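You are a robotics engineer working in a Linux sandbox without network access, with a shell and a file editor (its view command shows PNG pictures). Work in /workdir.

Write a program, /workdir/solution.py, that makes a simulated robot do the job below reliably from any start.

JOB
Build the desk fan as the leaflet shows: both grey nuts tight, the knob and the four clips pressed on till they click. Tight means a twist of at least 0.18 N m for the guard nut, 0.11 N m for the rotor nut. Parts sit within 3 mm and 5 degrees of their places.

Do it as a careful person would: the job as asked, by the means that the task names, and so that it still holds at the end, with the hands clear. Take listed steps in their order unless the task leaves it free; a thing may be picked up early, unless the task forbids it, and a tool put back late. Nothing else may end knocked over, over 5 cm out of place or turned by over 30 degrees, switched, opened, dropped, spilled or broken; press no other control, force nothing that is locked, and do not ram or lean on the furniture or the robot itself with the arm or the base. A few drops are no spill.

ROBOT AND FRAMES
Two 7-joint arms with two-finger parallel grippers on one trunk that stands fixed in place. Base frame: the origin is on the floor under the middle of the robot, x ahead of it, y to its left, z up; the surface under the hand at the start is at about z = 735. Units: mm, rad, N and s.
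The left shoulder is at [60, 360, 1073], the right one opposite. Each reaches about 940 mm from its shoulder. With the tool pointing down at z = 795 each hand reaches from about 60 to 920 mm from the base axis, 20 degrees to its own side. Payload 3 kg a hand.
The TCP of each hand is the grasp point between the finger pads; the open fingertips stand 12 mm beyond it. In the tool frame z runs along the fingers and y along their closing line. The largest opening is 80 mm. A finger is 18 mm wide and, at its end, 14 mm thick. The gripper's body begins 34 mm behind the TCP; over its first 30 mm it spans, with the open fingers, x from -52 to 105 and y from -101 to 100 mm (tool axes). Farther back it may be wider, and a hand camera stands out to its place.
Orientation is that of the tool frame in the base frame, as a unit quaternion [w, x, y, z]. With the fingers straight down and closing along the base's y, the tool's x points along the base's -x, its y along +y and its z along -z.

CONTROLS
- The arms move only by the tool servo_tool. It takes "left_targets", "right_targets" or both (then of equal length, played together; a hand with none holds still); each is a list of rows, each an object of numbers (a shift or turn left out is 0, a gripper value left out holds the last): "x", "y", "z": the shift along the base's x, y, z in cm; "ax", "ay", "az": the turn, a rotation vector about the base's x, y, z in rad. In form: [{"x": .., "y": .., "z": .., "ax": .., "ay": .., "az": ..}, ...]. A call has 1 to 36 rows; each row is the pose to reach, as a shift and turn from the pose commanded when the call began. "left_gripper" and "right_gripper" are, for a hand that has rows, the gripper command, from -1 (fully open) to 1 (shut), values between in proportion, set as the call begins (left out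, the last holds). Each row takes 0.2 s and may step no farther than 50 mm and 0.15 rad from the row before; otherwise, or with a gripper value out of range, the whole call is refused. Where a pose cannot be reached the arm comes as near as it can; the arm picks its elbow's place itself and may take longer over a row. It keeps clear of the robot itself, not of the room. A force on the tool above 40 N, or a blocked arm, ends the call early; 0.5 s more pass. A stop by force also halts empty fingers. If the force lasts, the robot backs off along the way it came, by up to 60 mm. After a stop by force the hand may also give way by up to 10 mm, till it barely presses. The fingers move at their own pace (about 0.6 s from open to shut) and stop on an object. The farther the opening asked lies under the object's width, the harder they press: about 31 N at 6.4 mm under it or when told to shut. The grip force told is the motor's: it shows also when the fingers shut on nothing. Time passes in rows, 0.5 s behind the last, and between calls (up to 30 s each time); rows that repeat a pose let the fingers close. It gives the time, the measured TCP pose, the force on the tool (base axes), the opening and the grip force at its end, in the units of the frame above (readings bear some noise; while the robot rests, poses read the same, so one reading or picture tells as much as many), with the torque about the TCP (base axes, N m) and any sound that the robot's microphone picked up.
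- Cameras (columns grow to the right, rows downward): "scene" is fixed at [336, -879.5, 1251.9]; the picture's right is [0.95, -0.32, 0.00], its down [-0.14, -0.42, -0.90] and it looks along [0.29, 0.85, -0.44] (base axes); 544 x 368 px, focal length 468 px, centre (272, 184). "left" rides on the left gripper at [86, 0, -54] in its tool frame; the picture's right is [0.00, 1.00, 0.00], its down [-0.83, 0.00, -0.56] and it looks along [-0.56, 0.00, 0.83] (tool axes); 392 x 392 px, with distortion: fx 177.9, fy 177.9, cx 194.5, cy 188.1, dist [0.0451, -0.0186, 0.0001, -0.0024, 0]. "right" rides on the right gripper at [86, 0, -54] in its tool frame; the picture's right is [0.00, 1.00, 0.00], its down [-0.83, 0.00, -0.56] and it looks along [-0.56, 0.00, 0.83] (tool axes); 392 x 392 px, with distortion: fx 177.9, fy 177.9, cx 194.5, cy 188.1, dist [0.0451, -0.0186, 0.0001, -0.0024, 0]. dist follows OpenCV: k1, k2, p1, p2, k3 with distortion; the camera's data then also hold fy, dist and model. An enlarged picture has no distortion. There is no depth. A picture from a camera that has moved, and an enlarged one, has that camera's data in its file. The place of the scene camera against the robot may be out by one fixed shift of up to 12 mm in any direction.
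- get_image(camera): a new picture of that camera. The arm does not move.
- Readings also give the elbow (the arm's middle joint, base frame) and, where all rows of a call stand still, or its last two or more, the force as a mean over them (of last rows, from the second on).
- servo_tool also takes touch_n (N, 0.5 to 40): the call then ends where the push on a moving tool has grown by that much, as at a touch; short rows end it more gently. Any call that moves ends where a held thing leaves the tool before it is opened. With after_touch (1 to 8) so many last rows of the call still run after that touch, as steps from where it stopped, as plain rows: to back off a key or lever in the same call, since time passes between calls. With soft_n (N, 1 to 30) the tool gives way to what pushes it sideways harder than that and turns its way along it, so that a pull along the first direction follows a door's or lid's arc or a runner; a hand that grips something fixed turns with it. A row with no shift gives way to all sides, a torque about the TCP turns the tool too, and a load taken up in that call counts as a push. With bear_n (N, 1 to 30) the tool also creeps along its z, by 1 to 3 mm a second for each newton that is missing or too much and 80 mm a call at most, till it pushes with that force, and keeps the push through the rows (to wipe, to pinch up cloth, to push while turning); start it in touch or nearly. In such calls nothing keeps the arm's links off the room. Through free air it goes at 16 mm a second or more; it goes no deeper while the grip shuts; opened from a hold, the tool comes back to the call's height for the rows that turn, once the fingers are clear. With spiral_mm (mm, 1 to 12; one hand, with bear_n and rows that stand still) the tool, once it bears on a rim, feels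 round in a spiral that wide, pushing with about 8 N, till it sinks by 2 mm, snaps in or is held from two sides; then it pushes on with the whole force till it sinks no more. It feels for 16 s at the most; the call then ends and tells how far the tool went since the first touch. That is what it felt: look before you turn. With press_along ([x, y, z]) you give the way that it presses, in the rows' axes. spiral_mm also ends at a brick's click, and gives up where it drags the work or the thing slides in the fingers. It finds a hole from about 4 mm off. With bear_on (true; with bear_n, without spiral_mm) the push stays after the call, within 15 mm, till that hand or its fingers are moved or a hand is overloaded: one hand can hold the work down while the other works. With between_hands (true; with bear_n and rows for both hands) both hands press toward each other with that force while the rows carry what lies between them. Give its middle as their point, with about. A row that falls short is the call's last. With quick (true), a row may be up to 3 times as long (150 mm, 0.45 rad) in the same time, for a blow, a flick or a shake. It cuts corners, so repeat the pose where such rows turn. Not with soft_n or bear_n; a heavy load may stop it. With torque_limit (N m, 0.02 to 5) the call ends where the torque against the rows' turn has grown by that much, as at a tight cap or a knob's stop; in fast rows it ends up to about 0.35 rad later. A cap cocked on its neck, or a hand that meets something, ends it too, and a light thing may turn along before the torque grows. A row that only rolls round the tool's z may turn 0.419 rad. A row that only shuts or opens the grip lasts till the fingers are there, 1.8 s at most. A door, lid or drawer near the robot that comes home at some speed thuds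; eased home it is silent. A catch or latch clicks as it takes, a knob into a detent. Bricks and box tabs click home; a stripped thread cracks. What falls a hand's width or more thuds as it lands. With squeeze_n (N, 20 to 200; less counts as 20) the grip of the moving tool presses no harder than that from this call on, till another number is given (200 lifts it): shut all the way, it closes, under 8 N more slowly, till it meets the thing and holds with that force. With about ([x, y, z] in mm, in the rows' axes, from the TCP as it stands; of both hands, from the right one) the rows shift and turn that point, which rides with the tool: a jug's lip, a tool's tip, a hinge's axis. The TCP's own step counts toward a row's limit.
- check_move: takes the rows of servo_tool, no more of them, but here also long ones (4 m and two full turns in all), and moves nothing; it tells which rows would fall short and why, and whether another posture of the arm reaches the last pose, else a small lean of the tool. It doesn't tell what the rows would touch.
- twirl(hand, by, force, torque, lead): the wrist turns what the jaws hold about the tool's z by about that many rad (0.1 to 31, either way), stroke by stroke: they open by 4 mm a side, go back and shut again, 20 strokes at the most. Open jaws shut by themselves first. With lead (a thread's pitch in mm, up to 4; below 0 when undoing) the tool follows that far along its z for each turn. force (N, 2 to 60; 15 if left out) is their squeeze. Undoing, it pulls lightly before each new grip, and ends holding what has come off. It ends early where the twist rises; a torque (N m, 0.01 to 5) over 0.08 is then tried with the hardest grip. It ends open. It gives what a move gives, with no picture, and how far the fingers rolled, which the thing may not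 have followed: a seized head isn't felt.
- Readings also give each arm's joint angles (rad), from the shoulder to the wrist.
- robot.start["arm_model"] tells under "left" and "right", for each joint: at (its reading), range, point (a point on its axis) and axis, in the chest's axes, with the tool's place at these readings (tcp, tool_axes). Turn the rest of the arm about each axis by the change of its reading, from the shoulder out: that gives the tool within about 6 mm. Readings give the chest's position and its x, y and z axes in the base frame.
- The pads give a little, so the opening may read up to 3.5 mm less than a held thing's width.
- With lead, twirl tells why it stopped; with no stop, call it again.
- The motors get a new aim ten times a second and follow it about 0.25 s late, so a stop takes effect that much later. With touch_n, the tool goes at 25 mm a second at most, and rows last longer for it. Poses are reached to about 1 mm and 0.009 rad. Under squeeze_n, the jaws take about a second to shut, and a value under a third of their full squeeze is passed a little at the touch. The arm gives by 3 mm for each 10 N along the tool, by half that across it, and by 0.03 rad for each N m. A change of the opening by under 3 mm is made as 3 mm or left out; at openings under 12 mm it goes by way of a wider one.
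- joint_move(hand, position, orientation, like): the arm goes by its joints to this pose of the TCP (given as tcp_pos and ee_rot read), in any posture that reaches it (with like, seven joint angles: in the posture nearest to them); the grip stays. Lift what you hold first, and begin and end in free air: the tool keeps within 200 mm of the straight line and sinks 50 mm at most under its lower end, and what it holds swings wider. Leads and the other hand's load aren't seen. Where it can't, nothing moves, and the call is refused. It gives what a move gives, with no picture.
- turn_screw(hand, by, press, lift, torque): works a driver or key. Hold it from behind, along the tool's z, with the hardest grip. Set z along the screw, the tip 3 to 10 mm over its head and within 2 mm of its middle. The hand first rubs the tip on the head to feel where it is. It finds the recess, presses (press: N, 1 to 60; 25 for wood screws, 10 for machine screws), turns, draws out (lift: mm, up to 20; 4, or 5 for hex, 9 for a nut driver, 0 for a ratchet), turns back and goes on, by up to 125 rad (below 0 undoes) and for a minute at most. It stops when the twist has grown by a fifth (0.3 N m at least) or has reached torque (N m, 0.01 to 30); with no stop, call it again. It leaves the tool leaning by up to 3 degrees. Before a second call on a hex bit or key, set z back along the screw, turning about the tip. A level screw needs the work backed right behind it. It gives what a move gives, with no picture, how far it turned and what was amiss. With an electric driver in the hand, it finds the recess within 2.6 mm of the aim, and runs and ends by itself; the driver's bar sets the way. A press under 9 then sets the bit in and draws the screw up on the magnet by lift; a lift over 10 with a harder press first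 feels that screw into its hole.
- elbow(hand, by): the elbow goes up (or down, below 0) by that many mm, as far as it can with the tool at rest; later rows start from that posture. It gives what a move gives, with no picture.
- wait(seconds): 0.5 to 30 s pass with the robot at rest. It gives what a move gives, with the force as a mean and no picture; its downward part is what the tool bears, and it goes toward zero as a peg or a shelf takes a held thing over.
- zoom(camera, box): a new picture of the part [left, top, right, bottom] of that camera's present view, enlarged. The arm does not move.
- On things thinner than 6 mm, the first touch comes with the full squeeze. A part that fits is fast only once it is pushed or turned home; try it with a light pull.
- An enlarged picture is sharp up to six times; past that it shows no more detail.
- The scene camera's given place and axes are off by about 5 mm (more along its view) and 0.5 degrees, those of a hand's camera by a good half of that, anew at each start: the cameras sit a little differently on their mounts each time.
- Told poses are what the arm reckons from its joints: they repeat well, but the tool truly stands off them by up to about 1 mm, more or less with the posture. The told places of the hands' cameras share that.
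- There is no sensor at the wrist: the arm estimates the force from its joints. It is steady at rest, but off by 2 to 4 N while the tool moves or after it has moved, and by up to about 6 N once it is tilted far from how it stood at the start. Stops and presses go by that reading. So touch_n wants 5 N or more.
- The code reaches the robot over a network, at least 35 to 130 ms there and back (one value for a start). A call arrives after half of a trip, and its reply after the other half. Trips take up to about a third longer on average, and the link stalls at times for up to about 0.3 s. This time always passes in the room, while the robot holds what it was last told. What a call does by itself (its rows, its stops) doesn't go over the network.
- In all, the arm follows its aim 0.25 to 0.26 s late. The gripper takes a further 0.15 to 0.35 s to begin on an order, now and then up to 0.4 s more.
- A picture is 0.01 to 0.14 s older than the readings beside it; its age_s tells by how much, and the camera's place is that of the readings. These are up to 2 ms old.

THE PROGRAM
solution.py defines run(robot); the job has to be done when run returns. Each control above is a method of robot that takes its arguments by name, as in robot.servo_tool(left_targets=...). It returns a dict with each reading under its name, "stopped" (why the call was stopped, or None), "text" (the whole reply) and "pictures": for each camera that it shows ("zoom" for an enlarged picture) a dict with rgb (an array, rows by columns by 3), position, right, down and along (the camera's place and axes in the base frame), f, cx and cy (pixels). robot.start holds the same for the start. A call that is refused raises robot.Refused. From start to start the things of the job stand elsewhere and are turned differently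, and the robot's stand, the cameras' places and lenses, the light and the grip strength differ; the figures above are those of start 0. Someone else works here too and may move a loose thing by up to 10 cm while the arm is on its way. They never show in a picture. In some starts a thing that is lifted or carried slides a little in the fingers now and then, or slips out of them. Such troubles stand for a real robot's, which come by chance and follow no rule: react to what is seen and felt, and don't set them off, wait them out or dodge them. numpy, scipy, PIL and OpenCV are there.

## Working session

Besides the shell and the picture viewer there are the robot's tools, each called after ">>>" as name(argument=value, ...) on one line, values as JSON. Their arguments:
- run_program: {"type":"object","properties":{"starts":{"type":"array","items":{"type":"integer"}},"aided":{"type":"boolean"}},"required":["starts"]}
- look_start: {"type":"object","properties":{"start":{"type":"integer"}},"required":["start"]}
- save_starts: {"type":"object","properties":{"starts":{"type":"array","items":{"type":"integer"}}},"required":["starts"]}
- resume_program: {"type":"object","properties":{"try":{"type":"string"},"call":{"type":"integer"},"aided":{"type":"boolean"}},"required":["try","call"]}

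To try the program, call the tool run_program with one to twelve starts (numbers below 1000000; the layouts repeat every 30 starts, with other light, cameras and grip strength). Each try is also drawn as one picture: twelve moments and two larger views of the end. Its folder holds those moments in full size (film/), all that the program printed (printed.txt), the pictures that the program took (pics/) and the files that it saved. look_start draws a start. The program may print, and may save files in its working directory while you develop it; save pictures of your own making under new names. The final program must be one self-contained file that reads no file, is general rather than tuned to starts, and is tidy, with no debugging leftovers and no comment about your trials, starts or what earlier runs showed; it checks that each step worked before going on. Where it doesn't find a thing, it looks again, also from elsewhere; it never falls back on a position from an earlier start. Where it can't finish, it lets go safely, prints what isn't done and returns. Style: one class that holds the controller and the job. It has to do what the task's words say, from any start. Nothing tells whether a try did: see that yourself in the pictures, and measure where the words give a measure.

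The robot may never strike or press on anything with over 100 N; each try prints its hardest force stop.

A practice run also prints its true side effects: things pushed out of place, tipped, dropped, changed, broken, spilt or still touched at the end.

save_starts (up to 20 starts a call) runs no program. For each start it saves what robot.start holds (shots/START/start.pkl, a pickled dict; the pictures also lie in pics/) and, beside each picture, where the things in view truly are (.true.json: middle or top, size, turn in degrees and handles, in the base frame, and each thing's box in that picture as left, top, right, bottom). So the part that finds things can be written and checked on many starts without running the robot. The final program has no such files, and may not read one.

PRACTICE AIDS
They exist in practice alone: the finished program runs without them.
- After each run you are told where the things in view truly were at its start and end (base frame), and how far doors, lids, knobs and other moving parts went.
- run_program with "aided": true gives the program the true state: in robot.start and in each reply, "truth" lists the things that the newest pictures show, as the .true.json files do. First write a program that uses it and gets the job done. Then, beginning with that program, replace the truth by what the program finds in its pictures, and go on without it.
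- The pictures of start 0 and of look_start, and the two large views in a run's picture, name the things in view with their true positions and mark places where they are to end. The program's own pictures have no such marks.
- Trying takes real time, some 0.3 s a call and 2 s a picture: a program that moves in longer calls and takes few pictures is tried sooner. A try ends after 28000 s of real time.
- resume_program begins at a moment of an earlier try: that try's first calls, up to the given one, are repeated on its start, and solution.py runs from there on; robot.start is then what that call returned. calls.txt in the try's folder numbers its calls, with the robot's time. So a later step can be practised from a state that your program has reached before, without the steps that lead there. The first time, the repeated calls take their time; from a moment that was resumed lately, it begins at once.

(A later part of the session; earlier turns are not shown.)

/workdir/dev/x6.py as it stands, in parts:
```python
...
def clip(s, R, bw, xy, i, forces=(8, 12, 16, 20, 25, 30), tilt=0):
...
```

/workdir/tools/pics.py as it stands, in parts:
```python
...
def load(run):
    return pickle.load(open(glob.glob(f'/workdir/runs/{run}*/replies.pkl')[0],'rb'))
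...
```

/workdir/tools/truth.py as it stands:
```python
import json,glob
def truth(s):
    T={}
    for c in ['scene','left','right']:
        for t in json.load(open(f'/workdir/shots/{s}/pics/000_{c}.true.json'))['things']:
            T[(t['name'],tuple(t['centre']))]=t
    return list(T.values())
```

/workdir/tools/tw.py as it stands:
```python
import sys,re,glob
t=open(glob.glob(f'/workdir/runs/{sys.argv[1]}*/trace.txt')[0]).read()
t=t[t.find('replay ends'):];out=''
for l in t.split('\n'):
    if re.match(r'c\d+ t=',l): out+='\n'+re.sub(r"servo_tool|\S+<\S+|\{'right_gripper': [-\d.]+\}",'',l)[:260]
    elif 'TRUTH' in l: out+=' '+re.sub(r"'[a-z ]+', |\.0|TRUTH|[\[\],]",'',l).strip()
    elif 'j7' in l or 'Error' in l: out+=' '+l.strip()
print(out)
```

```bash
cd /workdir && python tools/tw.py 029 | sed -n '/twirl/,$p' | sed 's/stroke<run<run//; s/  */ /g' | cut -c1-230
```

```text
c252 t=414.9 twirl r n=0 {'by': 12, 'force': 20, 'torque': 0.08, 'lead': 1.25} | [562.5, -98.3, 921.2] F [-2.7, -0.5, 2.2] M [-0.05, -0.3, 0.0] w 41.9 0.0 | STOP the twist at the wrist rose to the torque asked for | fingers rolled
c254 t=417.7 r n=11 | [562.5, -97.5, 921.0] F [-3.3, 2.4, 1.1] M [-0.15, -0.3, 0.17] w 41.9 0.0 | 
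c255 t=418.7 r n=2 | [562.1, -98.7, 922.2] F [-2.8, 2.4, -0.3] M [-0.23, -0.2, 0.13] w 41.9 0.1 | 
c256 t=420.4 r n=4 | [562.0, -98.6, 922.2] F [-2.2, 3.9, 0.8] M [-0.26, -0.21, 0.07] w 27.2 31.2 | 
c257 t=421.8 r n=4 | [563.1, -100.7, 922.0] F [-0.3, 0.1, 2.4] M [-0.23, -0.13, 0.19] w 27.2 30.7 | (539 -104 826 -83 0) (562 -105 896 -80 0) (564 -101 916 139 0) j7 -2.299 z 187.0 NUT 169.53
c259 t=423.3 r n=4 | [563.1, -100.5, 922.0] F [0.3, -0.1, 2.0] M [-0.36, -0.23, 0.24] w 27.2 31.1 | (539 -104 826 -83 0) (562 -105 896 -80 0) (564 -101 916 134 0) j7 -2.208 z 187.0 NUT 170.01
c261 t=424.7 r n=4 | [563.0, -100.5, 922.0] F [-1.3, -2.0, 1.9] M [-0.09, -0.28, 0.42] w 27.2 30.9 | (539 -104 826 -83 0) (562 -105 896 -80 0) (564 -101 916 128 0) j7 -2.11 z 187.0 NUT 169.6
c263 t=426.2 r n=4 | [562.7, -100.4, 921.9] F [-2.0, -1.3, 3.5] M [-0.19, -0.41, 0.41] w 27.2 31.1 | (539 -104 826 -83 0) (562 -105 896 -80 0) (564 -101 916 124 0) j7 -2.016 z 186.9 NUT 169.32
c265 t=427.7 r n=4 | [561.9, -99.7, 922.1] F [-3.8, 1.1, 1.9] M [-0.29, -0.59, 0.22] w 26.6 31.3 | (539 -104 826 -83 0) (562 -105 896 -80 0) (564 -101 916 124 0) j7 -1.913 z 187.1 NUT 169.3
c267 t=429.2 r n=4 | [561.8, -99.3, 922.1] F [-0.6, 1.8, 1.7] M [-0.35, -0.28, 0.55] w 26.6 30.7 | (539 -104 826 -83 0) (562 -105 896 -80 0) (564 -101 916 124 0) j7 -1.827 z 187.1 NUT 169.39
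c269 t=431.1 r n=2 | [561.8, -99.5, 922.1] F [-1.3, 0.9, 1.3] M [-0.33, -0.34, 0.17] w 26.6 31.3 | 
c270 t=433.0 r n=5 | [562.2, -99.0, 923.2] F [-2.6, 0.2, 1.7] M [-0.22, -0.39, 0.09] w 41.6 0.1 | 
c271 t=434.7 r n=2 | [562.3, -99.1, 921.4] F [-2.4, 0.8, 2.0] M [-0.27, -0.36, 0.03] w 41.6 0.1 | 
c272 t=436.5 r n=4 | [562.4, -99.9, 921.4] F [-4.3, -2.2, 0.7] M [-0.22, -0.51, -0.06] w 26.9 31.1 | 
c273 t=437.9 r n=4 {'right_gripper': 1.0, 'bear_n': 6} | [561.4, -99.0, 921.3] F [-7.2, -0.5, 5.8] M [-0.02, -0.57, 0.16] w 26.6 30.8 | (537 -101 826 -86 0) (560 -102 896 -83 0) (562 -99 916 121 0) j7 -2.374 z 186.3 NUT 170.77
c275 t=439.3 r n=4 {'right_gripper': 1.0, 'bear_n': 6} | [562.3, -98.8, 921.1] F [-3.9, 0.8, 2.7] M [-0.39, -0.62, 0.35] w 26.6 30.9 | (538 -100 826 -87 0) (560 -102 896 -84 0) (562 -99 916 120 0) j7 -2.286 z 186.1 NUT 170.79
c277 t=440.8 r n=4 {'right_gripper': 1.0, 'bear_n': 6} | [563.1, -98.9, 921.0] F [-1.3, -1.4, 4.2] M [-0.31, -0.5, 0.49] w 26.9 31.1 | (538 -100 826 -87 0) (560 -102 896 -84 0) (562 -99 916 120 0) j7 -2.189 z 186.0 NUT 170.75
c279 t=442.3 r n=4 {'right_gripper': 1.0, 'bear_n': 6} | [563.3, -99.1, 921.0] F [-1.7, -1.6, 6.9] M [-0.06, -0.24, 0.55] w 27.2 30.8 | (538 -100 826 -87 0) (560 -102 896 -84 0) (562 -99 916 120 0) j7 -2.093 z 186.0 NUT 171.01
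c281 t=443.7 r n=4 {'right_gripper': 1.0, 'bear_n': 6} | [562.7, -98.9, 921.0] F [-1.0, -1.0, 4.3] M [-0.16, -0.35, 0.38] w 27.2 31.6 | (538 -100 826 -87 0) (560 -102 896 -84 0) (562 -99 916 120 0) j7 -1.995 z 186.0 NUT 170.93
c283 t=445.2 r n=4 {'right_gripper': 1.0, 'bear_n': 6} | [562.6, -98.8, 921.0] F [-5.0, 1.4, 4.5] M [-0.17, -0.48, 0.17] w 26.9 31.3 | (538 -100 826 -87 0) (560 -102 896 -84 0) (562 -99 916 120 0) j7 -1.894 z 186.0 NUT 170.95
c285 t=446.2 r n=2 | [562.6, -98.8, 921.0] F [-4.1, 1.7, 2.6] M [-0.09, -0.52, 0.14] w 26.9 30.6 | 
c286 t=448.2 r n=5 | [562.4, -98.8, 920.6] F [-3.4, 1.5, 1.1] M [-0.35, -0.6, -0.09] w 41.9 0.0 | 
c287 t=449.2 r n=2 | [562.1, -98.8, 921.7] F [-3.4, 1.2, 1.3] M [-0.32, -0.56, -0.1] w 41.9 0.1 | 
c288 t=451.0 r n=4 | [562.1, -98.7, 921.7] F [-3.6, 1.7, 0.9] M [-0.33, -0.57, -0.07] w 27.2 31.7 | 
c289 t=452.5 r n=4 {'right_gripper': 1.0, 'bear_n': 12} | [562.8, -98.7, 921.1] F [-3.7, -1.4, 11.9] M [-0.23, -0.46, 0.25] w 26.9 31.0 | (538 -100 826 -87 0) (560 -101 896 -84 0) (563 -99 916 120 0) j7 -2.379 z 186.1 NUT 170.8
c291 t=453.9 r n=4 {'right_gripper': 1.0, 'bear_n': 12} | [563.1, -98.9, 921.0] F [-1.9, -0.6, 10.9] M [-0.29, -0.23, 0.41] w 26.6 31.2 | (538 -100 826 -87 0) (560 -101 896 -84 0) (563 -99 916 120 0) j7 -2.292 z 186.0 NUT 170.85
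c293 t=455.4 r n=4 {'right_gripper': 1.0, 'bear_n': 12} | [563.7, -99.4, 921.0] F [-0.9, -0.7, 11.9] M [-0.32, -0.45, 0.65] w 26.9 31.5 | (538 -100 826 -87 0) (560 -101 896 -84 0) (563 -99 916 120 0) j7 -2.192 z 186.0 NUT 170.67
c295 t=457.0 r n=4 {'right_gripper': 1.0, 'bear_n': 12} | [563.2, -99.4, 921.0] F [-1.2, -1.1, 12.7] M [-0.22, -0.3, 0.26] w 27.2 31.6 | (538 -100 826 -87 0) (560 -101 896 -84 0) (563 -99 916 120 0) j7 -2.096 z 186.0 NUT 170.56
c297 t=458.4 r n=4 {'right_gripper': 1.0, 'bear_n': 12} | [563.3, -99.5, 921.0] F [-2.2, -0.4, 10.1] M [-0.37, -0.5, 0.43] w 27.2 31.4 | (538 -100 826 -87 0) (560 -101 896 -84 0) (563 -99 916 120 0) j7 -1.995 z 186.0 NUT 170.83
c299 t=459.9 r n=4 {'right_gripper': 1.0, 'bear_n': 12} | [563.2, -99.4, 921.1] F [-4.3, -0.3, 13.2] M [-0.32, -0.39, 0.33] w 26.9 30.8 | (538 -100 826 -87 0) (560 -101 896 -84 0) (563 -99 916 120 0) j7 -1.902 z 186.1 NUT 170.68
c301 t=461.0 r n=2 | [563.2, -99.4, 921.1] F [-1.5, 1.2, 5.0] M [-0.27, -0.48, 0.22] w 26.9 31.1 | 
c302 t=462.9 r n=5 | [562.1, -98.8, 919.1] F [-2.4, -0.2, 2.8] M [-0.01, -0.46, 0.15] w 41.9 0.1 | 
c303 t=463.9 r n=2 | [562.0, -99.2, 921.4] F [-2.8, 1.2, 2.7] M [-0.12, -0.36, 0.06] w 41.9 0.1 | 
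c304 t=465.7 r n=4 | [562.1, -98.8, 922.1] F [-2.2, 2.2, 4.7] M [-0.17, -0.3, 0.07] w 27.2 31.2 | 
c305 t=467.0 r n=4 {'right_gripper': 1.0, 'bear_n': 18} | [562.8, -98.9, 921.2] F [-4.8, -1.2, 15.6] M [-0.22, -0.59, 0.04] w 26.9 31.2 | (538 -100 826 -87 0) (560 -103 896 -84 0) (563 -99 916 120 0) j7 -2.379 z 186.2 NUT 170.61
c307 t=468.6 r n=4 {'right_gripper': 1.0, 'bear_n': 18} | [563.4, -99.2, 920.9] F [-5.6, -2.1, 18.9] M [-0.28, -0.26, 0.4] w 26.6 31.0 | (538 -100 826 -87 0) (560 -103 896 -84 0) (563 -99 916 120 0) j7 -2.285 z 185.9 NUT 170.8
c309 t=470.2 r n=4 {'right_gripper': 1.0, 'bear_n': 18} | [564.1, -99.5, 921.0] F [-3.3, -3.1, 16.6] M [-0.16, -0.49, 0.39] w 26.9 31.0 | (538 -100 826 -87 0) (560 -103 896 -84 0) (563 -99 916 120 0) j7 -2.19 z 186.0 NUT 170.81
c311 t=471.6 r n=4 {'right_gripper': 1.0, 'bear_n': 18} | [564.3, -99.9, 920.9] F [-2.3, -3.9, 16.8] M [-0.06, -0.33, 0.52] w 27.2 31.2 | (538 -100 826 -87 0) (560 -103 896 -84 0) (563 -99 916 120 0) j7 -2.093 z 185.9 NUT 170.64
c313 t=473.1 r n=4 {'right_gripper': 1.0, 'bear_n': 18} | [564.0, -99.9, 920.9] F [-0.5, -3.1, 17.8] M [-0.22, -0.4, 0.4] w 27.2 30.8 | (538 -100 826 -87 0) (560 -103 896 -84 0) (563 -99 916 120 0) j7 -1.998 z 185.9 NUT 170.63
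c315 t=474.5 r n=4 {'right_gripper': 1.0, 'bear_n': 18} | [564.2, -100.1, 920.9] F [-2.7, -1.6, 16.5] M [-0.21, -0.41, 0.2] w 26.9 31.1 | (538 -100 826 -87 0) (560 -103 896 -84 0) (563 -99 916 120 0) j7 -1.897 z 185.9 NUT 170.67
c317 t=475.6 r n=2 | [564.1, -100.1, 920.9] F [0.5, 0.7, 5.9] M [-0.17, -0.52, 0.13] w 26.9 31.0 | 
```

```bash
cd /workdir
cat > tools/maps.py <<'EOF'
import sys,cv2,numpy as np,math,collections
sys.path.insert(0,'/workdir/tools')
from truth import truth
k=.26;W,H=int(1300*k),int(1000*k)
def P(x,y): return (int((650-y)*k),int((1200-x)*k))
ims=[];names=collections.defaultdict(list)
for s in range(30):
    im=np.full((H,W,3),255,np.uint8)
    for t in truth(s):
        n=t['name'];x,y,z=t['centre'];sx,sy,sz=t['size'];names[n].append((x,y,sx,sy,sz,t['yaw']))
        col={'fan stand':(0,0,0),'bowl guard':(200,0,0),'domed guard':(0,150,0),'fan rotor':(0,120,255),'speed knob':(0,120,255),'guard nut':(200,0,200),'rotor nut':(200,0,200),'guard clip':(0,0,0),'shaft spacer':(0,180,200)}.get(n)
        if col is None or n=='fan stand':
            a=math.radians(t['yaw']);R=np.array([[math.cos(a),-math.sin(a)],[math.sin(a),math.cos(a)]])
            pts=[P(*(np.array([x,y])+R@[i*sx/2,j*sy/2])) for i,j in((1,1),(1,-1),(-1,-1),(-1,1))]
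            cv2.polylines(im,[np.array(pts)],True,col or ((0,0,220) if 'leaflet' in n else (170,170,170)),1)
            if n=='fan stand':
                a-=math.pi/2;d=np.array([math.cos(a),math.sin(a)]);c=np.array([x,y])-25*d
                cv2.circle(im,P(*c),int(107*k),(180,180,180),1);cv2.circle(im,P(*(c+78*d)),2,(0,0,255),-1)
        else: cv2.circle(im,P(x,y),max(2,int(sx/2*k)),col,-1 if sx<40 else 1)
    for sy in(360,-360): cv2.circle(im,P(60,sy),int(790*k),(225,225,200),1)
    cv2.putText(im,str(s),(3,14),0,.5,(0,0,0),1);cv2.rectangle(im,(0,0),(W-1,H-1),(0,0,0))
    ims.append(im)
cv2.imwrite('/workdir/v/a.png',np.vstack([np.hstack(ims[i:i+5]) for i in range(0,30,5)]))
for n,v in names.items():
    v=np.array(v);print(n,len(v),'x',v[:,0].min(),v[:,0].max(),'y',v[:,1].min(),v[:,1].max(),'size',v[0,2:5],'yaw',np.percentile(v[:,5],[0,50,100]))
EOF
python tools/maps.py
```

```text
fan stand 30 x 516.0 714.0 y -105.0 133.0 size [120. 160. 182.] yaw [-178.  -90.   36.]
bowl guard 30 x 374.0 689.0 y -23.0 355.0 size [172. 172.  50.] yaw [-178.     5.5  180. ]
shaft spacer 30 x 572.0 834.0 y -263.0 216.0 size [18. 18.  9.] yaw [-179.   -24.5  178. ]
fan rotor 30 x 656.0 939.0 y 125.0 421.0 size [134. 134.  22.] yaw [-173.   -75.5  177. ]
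domed guard 30 x 457.0 615.0 y -339.0 -70.0 size [172. 172.  47.] yaw [-176.   -23.5  176. ]
speed knob 30 x 488.0 802.0 y -264.0 283.0 size [28. 28. 16.] yaw [-180.    -5.5  166. ]
guard nut 30 x 661.0 825.0 y -374.0 154.0 size [50. 50. 11.] yaw [-165.   -56.5  179. ]
rotor nut 30 x 588.0 885.0 y -379.0 229.0 size [28. 28. 17.] yaw [-171.    29.5  160. ]
guard clip 120 x 470.0 895.0 y -448.0 206.0 size [16. 16. 18.] yaw [-179.   -12.5  170. ]
suitcase wheel 87 x 550.0 686.0 y -585.0 -299.0 size [52. 52. 12.] yaw [-90. -90. -90.]
folded teal t-shirt 8 x 508.0 558.0 y 470.0 670.0 size [189. 229.  21.] yaw [-89. -89. -89.]
folded grey t-shirt 4 x 500.0 550.0 y 462.0 662.0 size [189. 229.  21.] yaw [-91. -91. -91.]
castor leg 11 x 744.0 744.0 y -459.0 -309.0 size [37. 89. 13.] yaw [-94. -94. -94.]
brush tray 1 x 307.0 307.0 y 665.0 665.0 size [170.  78.  18.] yaw [-90. -90. -90.]
```

View /workdir/v/a.png

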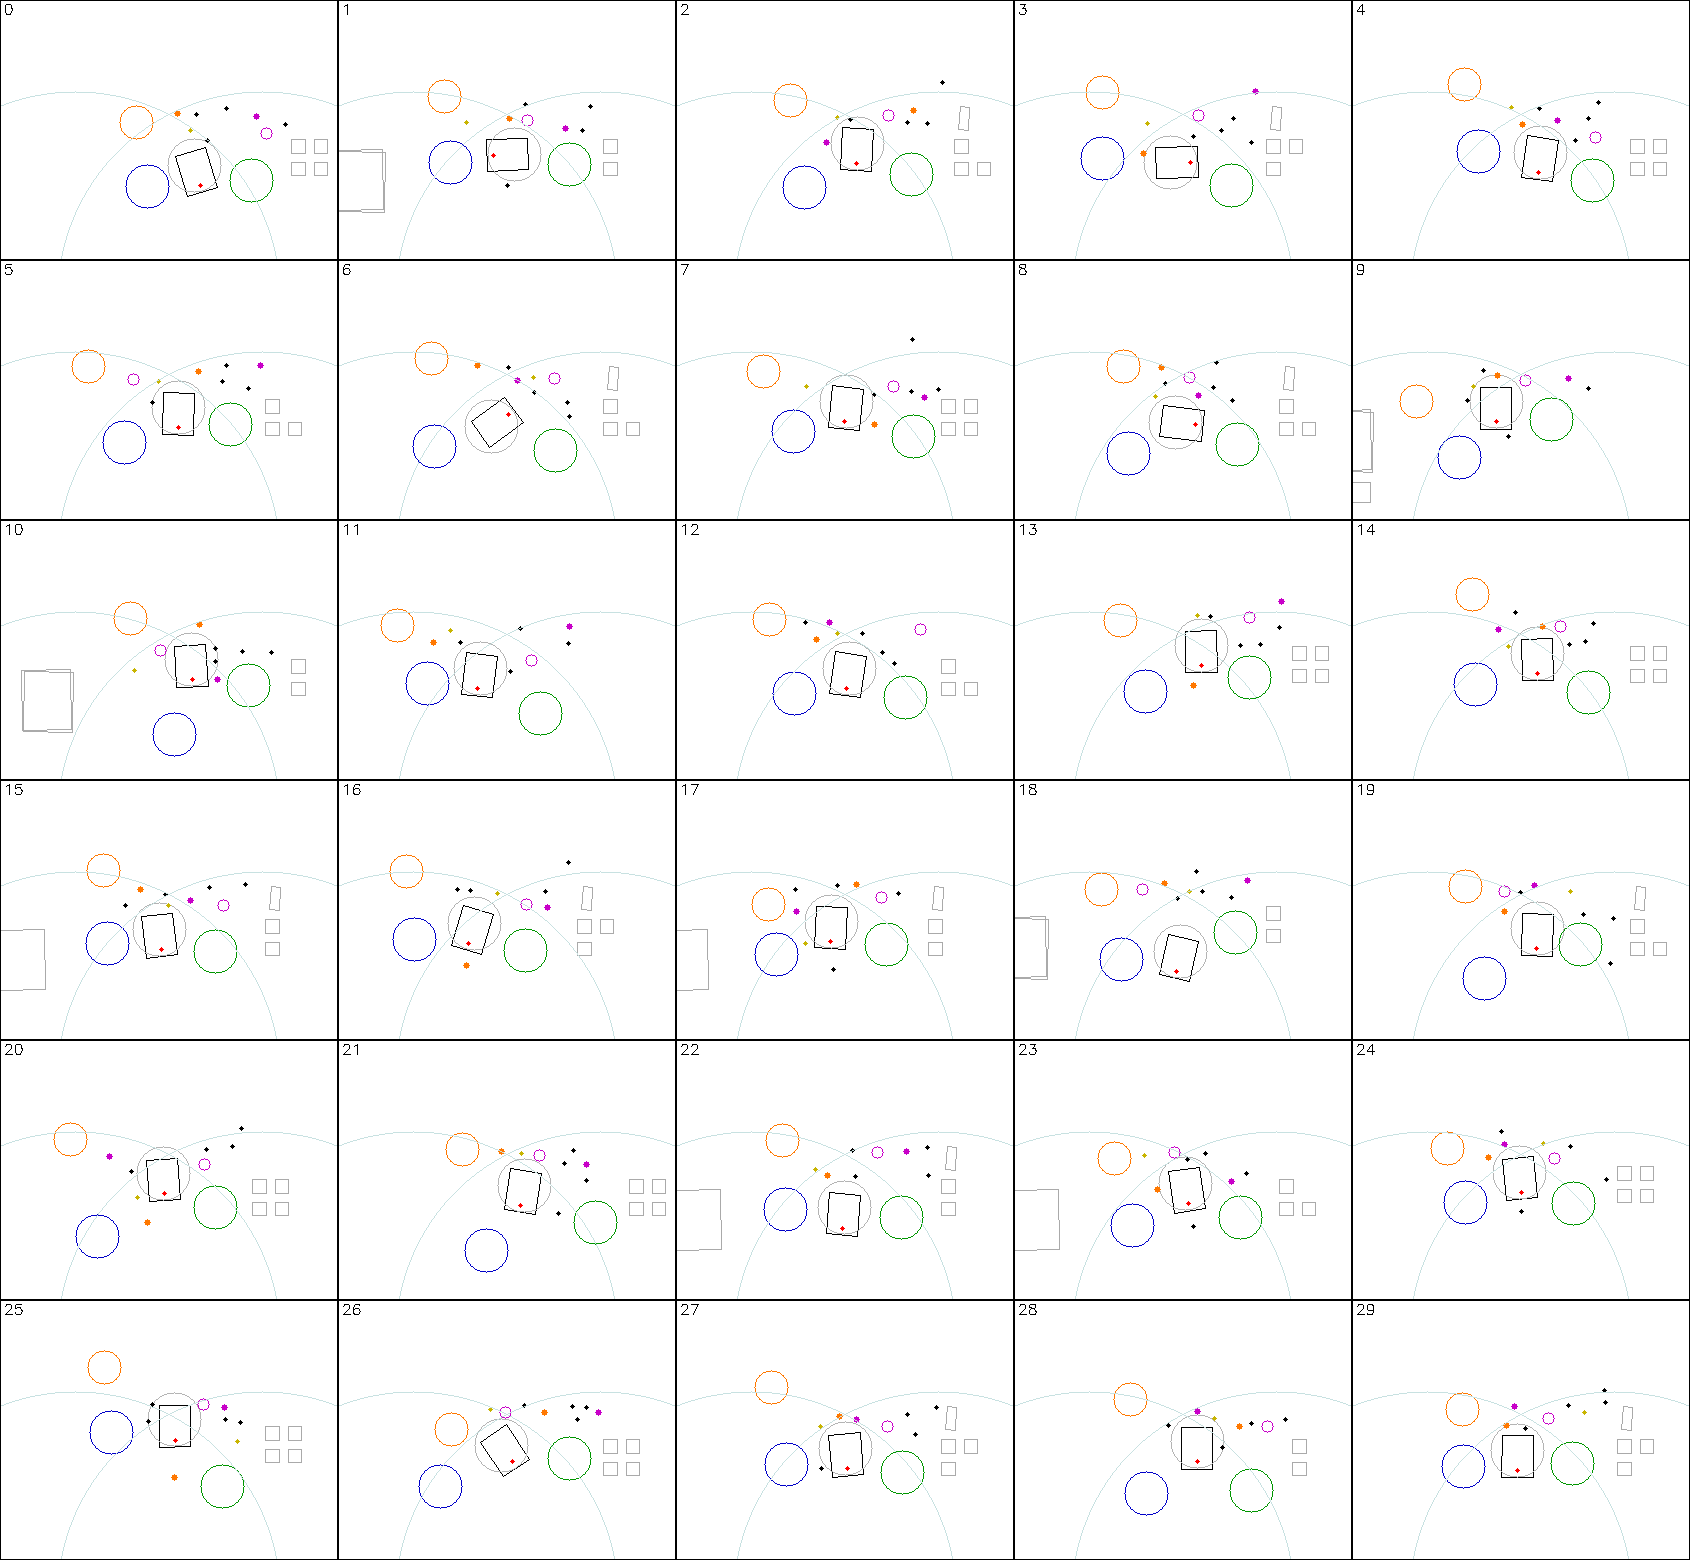

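```bash
cd /workdir && cat dev/e3.py; python - <<'EOF'
import pickle,cv2,numpy as np
ims=[]
for s in (10,21,25):
    L=pickle.load(open(f'runs/006_start{s}/log.pkl','rb'))
    print([(l['tag'],l['pic']['rgb'].shape,round(l['pic']['f'])) for l in L][:30] if s==10 else '')
    ims.append(np.hstack([cv2.resize(l['pic']['rgb'],(392,392)) for l in L if l['tag'].startswith('sv') and l['pic']['f']<200][:4]))
cv2.imwrite('v/a.png',np.vstack(ims)[...,::-1])
EOF
```

```text
def run(robot):
    b=B(robot)
    def box(h,bx,tag):
        z=b.call('zoom',camera=h,box=bx)['pictures']['zoom']; p,R=b.pose(h)
        b.log.append(dict(tag=tag,hand=h,pic=z,p=p,R=R,box=bx,q=b.st[h+'_joint angles'],w=b.st[h+'_width']))
    def fingers(h):
        p,R=b.pose(h); w=b.st[h+'_width']
        for s in (1,-1): b.look(h,p+R@[2,s*(w/2+7),-1],19,'finger')
    def both(pl,pr,**k):
        rl=b.rows('left',pl,tool(0));rr=b.rows('right',pr,tool(0)); n=max(len(rl),len(rr))+2
        b.call('servo_tool',left_targets=rl+[rl[-1]]*(n-len(rl)),right_targets=rr+[rr[-1]]*(n-len(rr)),**k)
    for h in ('left','right'): fingers(h)
    both([560,250,1060],[560,-220,1060])
    for h in ('left','right'):
        box(h,[0,0,392,392],'sv1')
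        for bx in ([20,0,220,200],[172,0,372,200],[60,110,220,270],[172,110,332,270]): box(h,bx,'sv2')
    both([760,230,1030],[760,-200,1030],left_gripper=0,right_gripper=0)
    for h in ('left','right'):
        box(h,[0,0,392,392],'sv1')
        for bx in ([20,0,220,200],[172,0,372,200]): box(h,bx,'sv2')
        fingers(h)
    both([400,230,1000],[400,-200,1000],left_gripper=.8,right_gripper=.8)
    for h in ('left','right'):
        box(h,[0,0,392,392],'sv1')
        fingers(h)
    b.save()
[('finger', (392, 392, 3), 788), ('finger', (392, 392, 3), 790), ('finger', (392, 392, 3), 788), ('finger', (392, 392, 3), 790), ('sv1', (392, 392, 3), 176), ('sv2', (392, 392, 3), 355), ('sv2', (392, 392, 3), 350), ('sv2', (392, 392, 3), 440), ('sv2', (392, 392, 3), 440), ('sv1', (392, 392, 3), 176), ('sv2', (392, 392, 3), 355), ('sv2', (392, 392, 3), 350), ('sv2', (392, 392, 3), 440), ('sv2', (392, 392, 3), 440), ('sv1', (392, 392, 3), 176), ('sv2', (392, 392, 3), 355), ('sv2', (392, 392, 3), 350), ('finger', (392, 392, 3), 838), ('finger', (392, 392, 3), 842), ('sv1', (392, 392, 3), 176), ('sv2', (392, 392, 3), 355), ('sv2', (392, 392, 3), 350), ('finger', (392, 392, 3), 838), ('finger', (392, 392, 3), 842), ('sv1', (392, 392, 3), 176), ('finger', (392, 392, 3), 864), ('finger', (392, 392, 3), 868), ('sv1', (392, 392, 3), 176), ('finger', (392, 392, 3), 864), ('finger', (392, 392, 3), 868)]
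```

View /workdir/v/a.png

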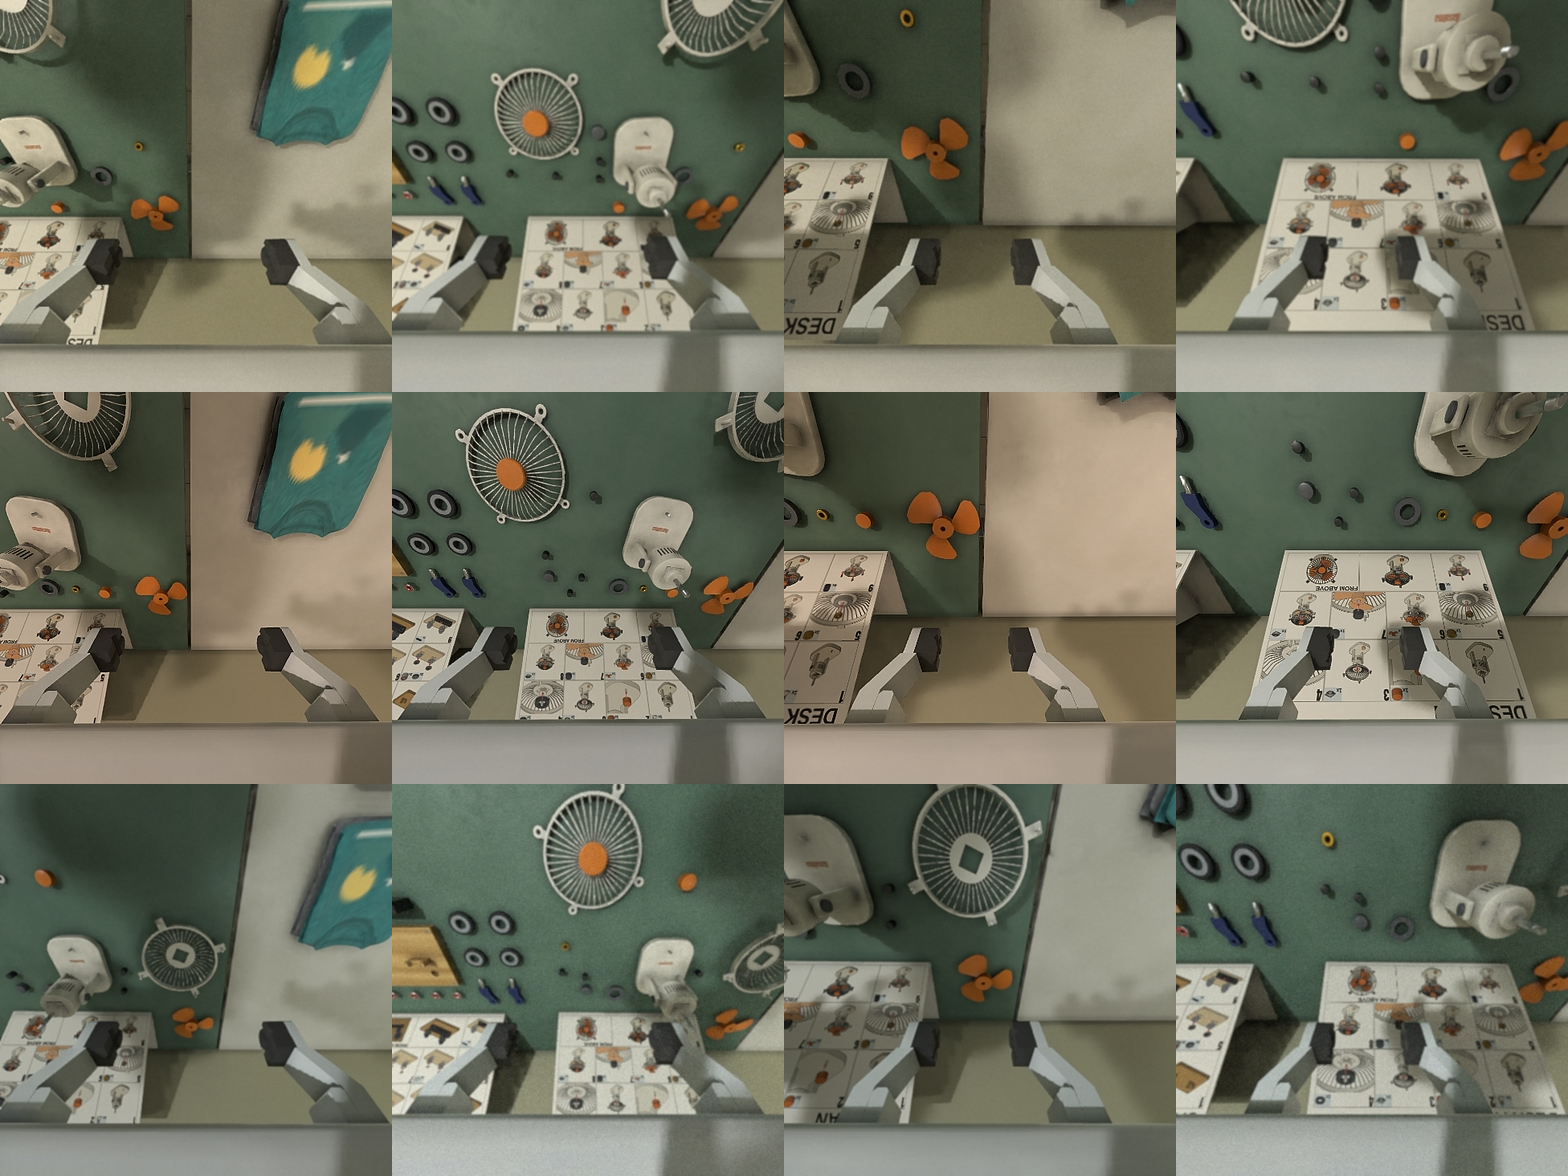

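```bash
cd /workdir
python - <<'EOF'
import pickle,cv2,numpy as np
ims=[]
for s in (0,1,2,3,6,9,10,14,16,21,25,27):
    L=[l for l in pickle.load(open(f'runs/006_start{s}/log.pkl','rb')) if l['tag']=='sv2']
    row=[]
    for l in (L[0],L[5],L[10],L[11]):
        rgb=l['pic']['rgb'];lg=np.log(cv2.GaussianBlur(rgb.astype(np.float32),(0,0),1.2)+4)
        g=lg[...,1]-lg[...,0];b=lg[...,1]-lg[...,2]
        m=g>np.percentile(g,50)-.1
        mg,mb=np.median(g[m]),np.median(b[m])
        if l is L[5] or l is L[0]: print(s,l['hand'],'mat',np.round([mg,mb],2),'p5/95',np.round(np.percentile(g[m],[5,95]),2),end=' | ')
        h=.7*(g-mg)+.3*(b-mb)
        row.append(cv2.resize(cv2.applyColorMap(np.clip(200+h*400,0,255).astype(np.uint8),cv2.COLORMAP_JET),(196,196),interpolation=cv2.INTER_AREA))
    print()
    ims.append(np.hstack(row))
cv2.imwrite('v/a.png',np.hstack([np.vstack(ims[:6]),np.vstack(ims[6:])]))
EOF
```

```text
0 left mat [0.2  0.15] p5/95 [0.11 0.23] | 0 right mat [0.16 0.17] p5/95 [0.12 0.18] | 
1 left mat [0.21 0.21] p5/95 [0.16 0.23] | 1 right mat [0.23 0.15] p5/95 [0.2  0.25] | 
2 left mat [0.17 0.24] p5/95 [0.1  0.19] | 2 right mat [0.13 0.24] p5/95 [0.09 0.15] | 
3 left mat [0.15 0.21] p5/95 [0.12 0.17] | 3 right mat [0.14 0.2 ] p5/95 [0.06 0.16] | 
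6 left mat [0.19 0.23] p5/95 [0.15 0.22] | 6 right mat [0.19 0.2 ] p5/95 [0.13 0.21] | 
9 left mat [0.16 0.26] p5/95 [0.1  0.19] | 9 right mat [0.15 0.22] p5/95 [0.09 0.17] | 
10 left mat [0.16 0.27] p5/95 [0.13 0.18] | 10 right mat [0.19 0.21] p5/95 [0.15 0.21] | 
14 left mat [0.16 0.26] p5/95 [0.11 0.18] | 14 right mat [0.2  0.21] p5/95 [0.17 0.22] | 
16 left mat [0.15 0.22] p5/95 [0.1  0.17] | 16 right mat [0.16 0.21] p5/95 [0.11 0.18] | 
21 left mat [0.09 0.27] p5/95 [0.04 0.11] | 21 right mat [0.18 0.2 ] p5/95 [0.15 0.2 ] | 
25 left mat [0.21 0.2 ] p5/95 [0.19 0.23] | 25 right mat [0.22 0.18] p5/95 [0.16 0.24] | 
27 left mat [0.2  0.19] p5/95 [0.15 0.23] | 27 right mat [0.2  0.18] p5/95 [0.15 0.22] | 
```

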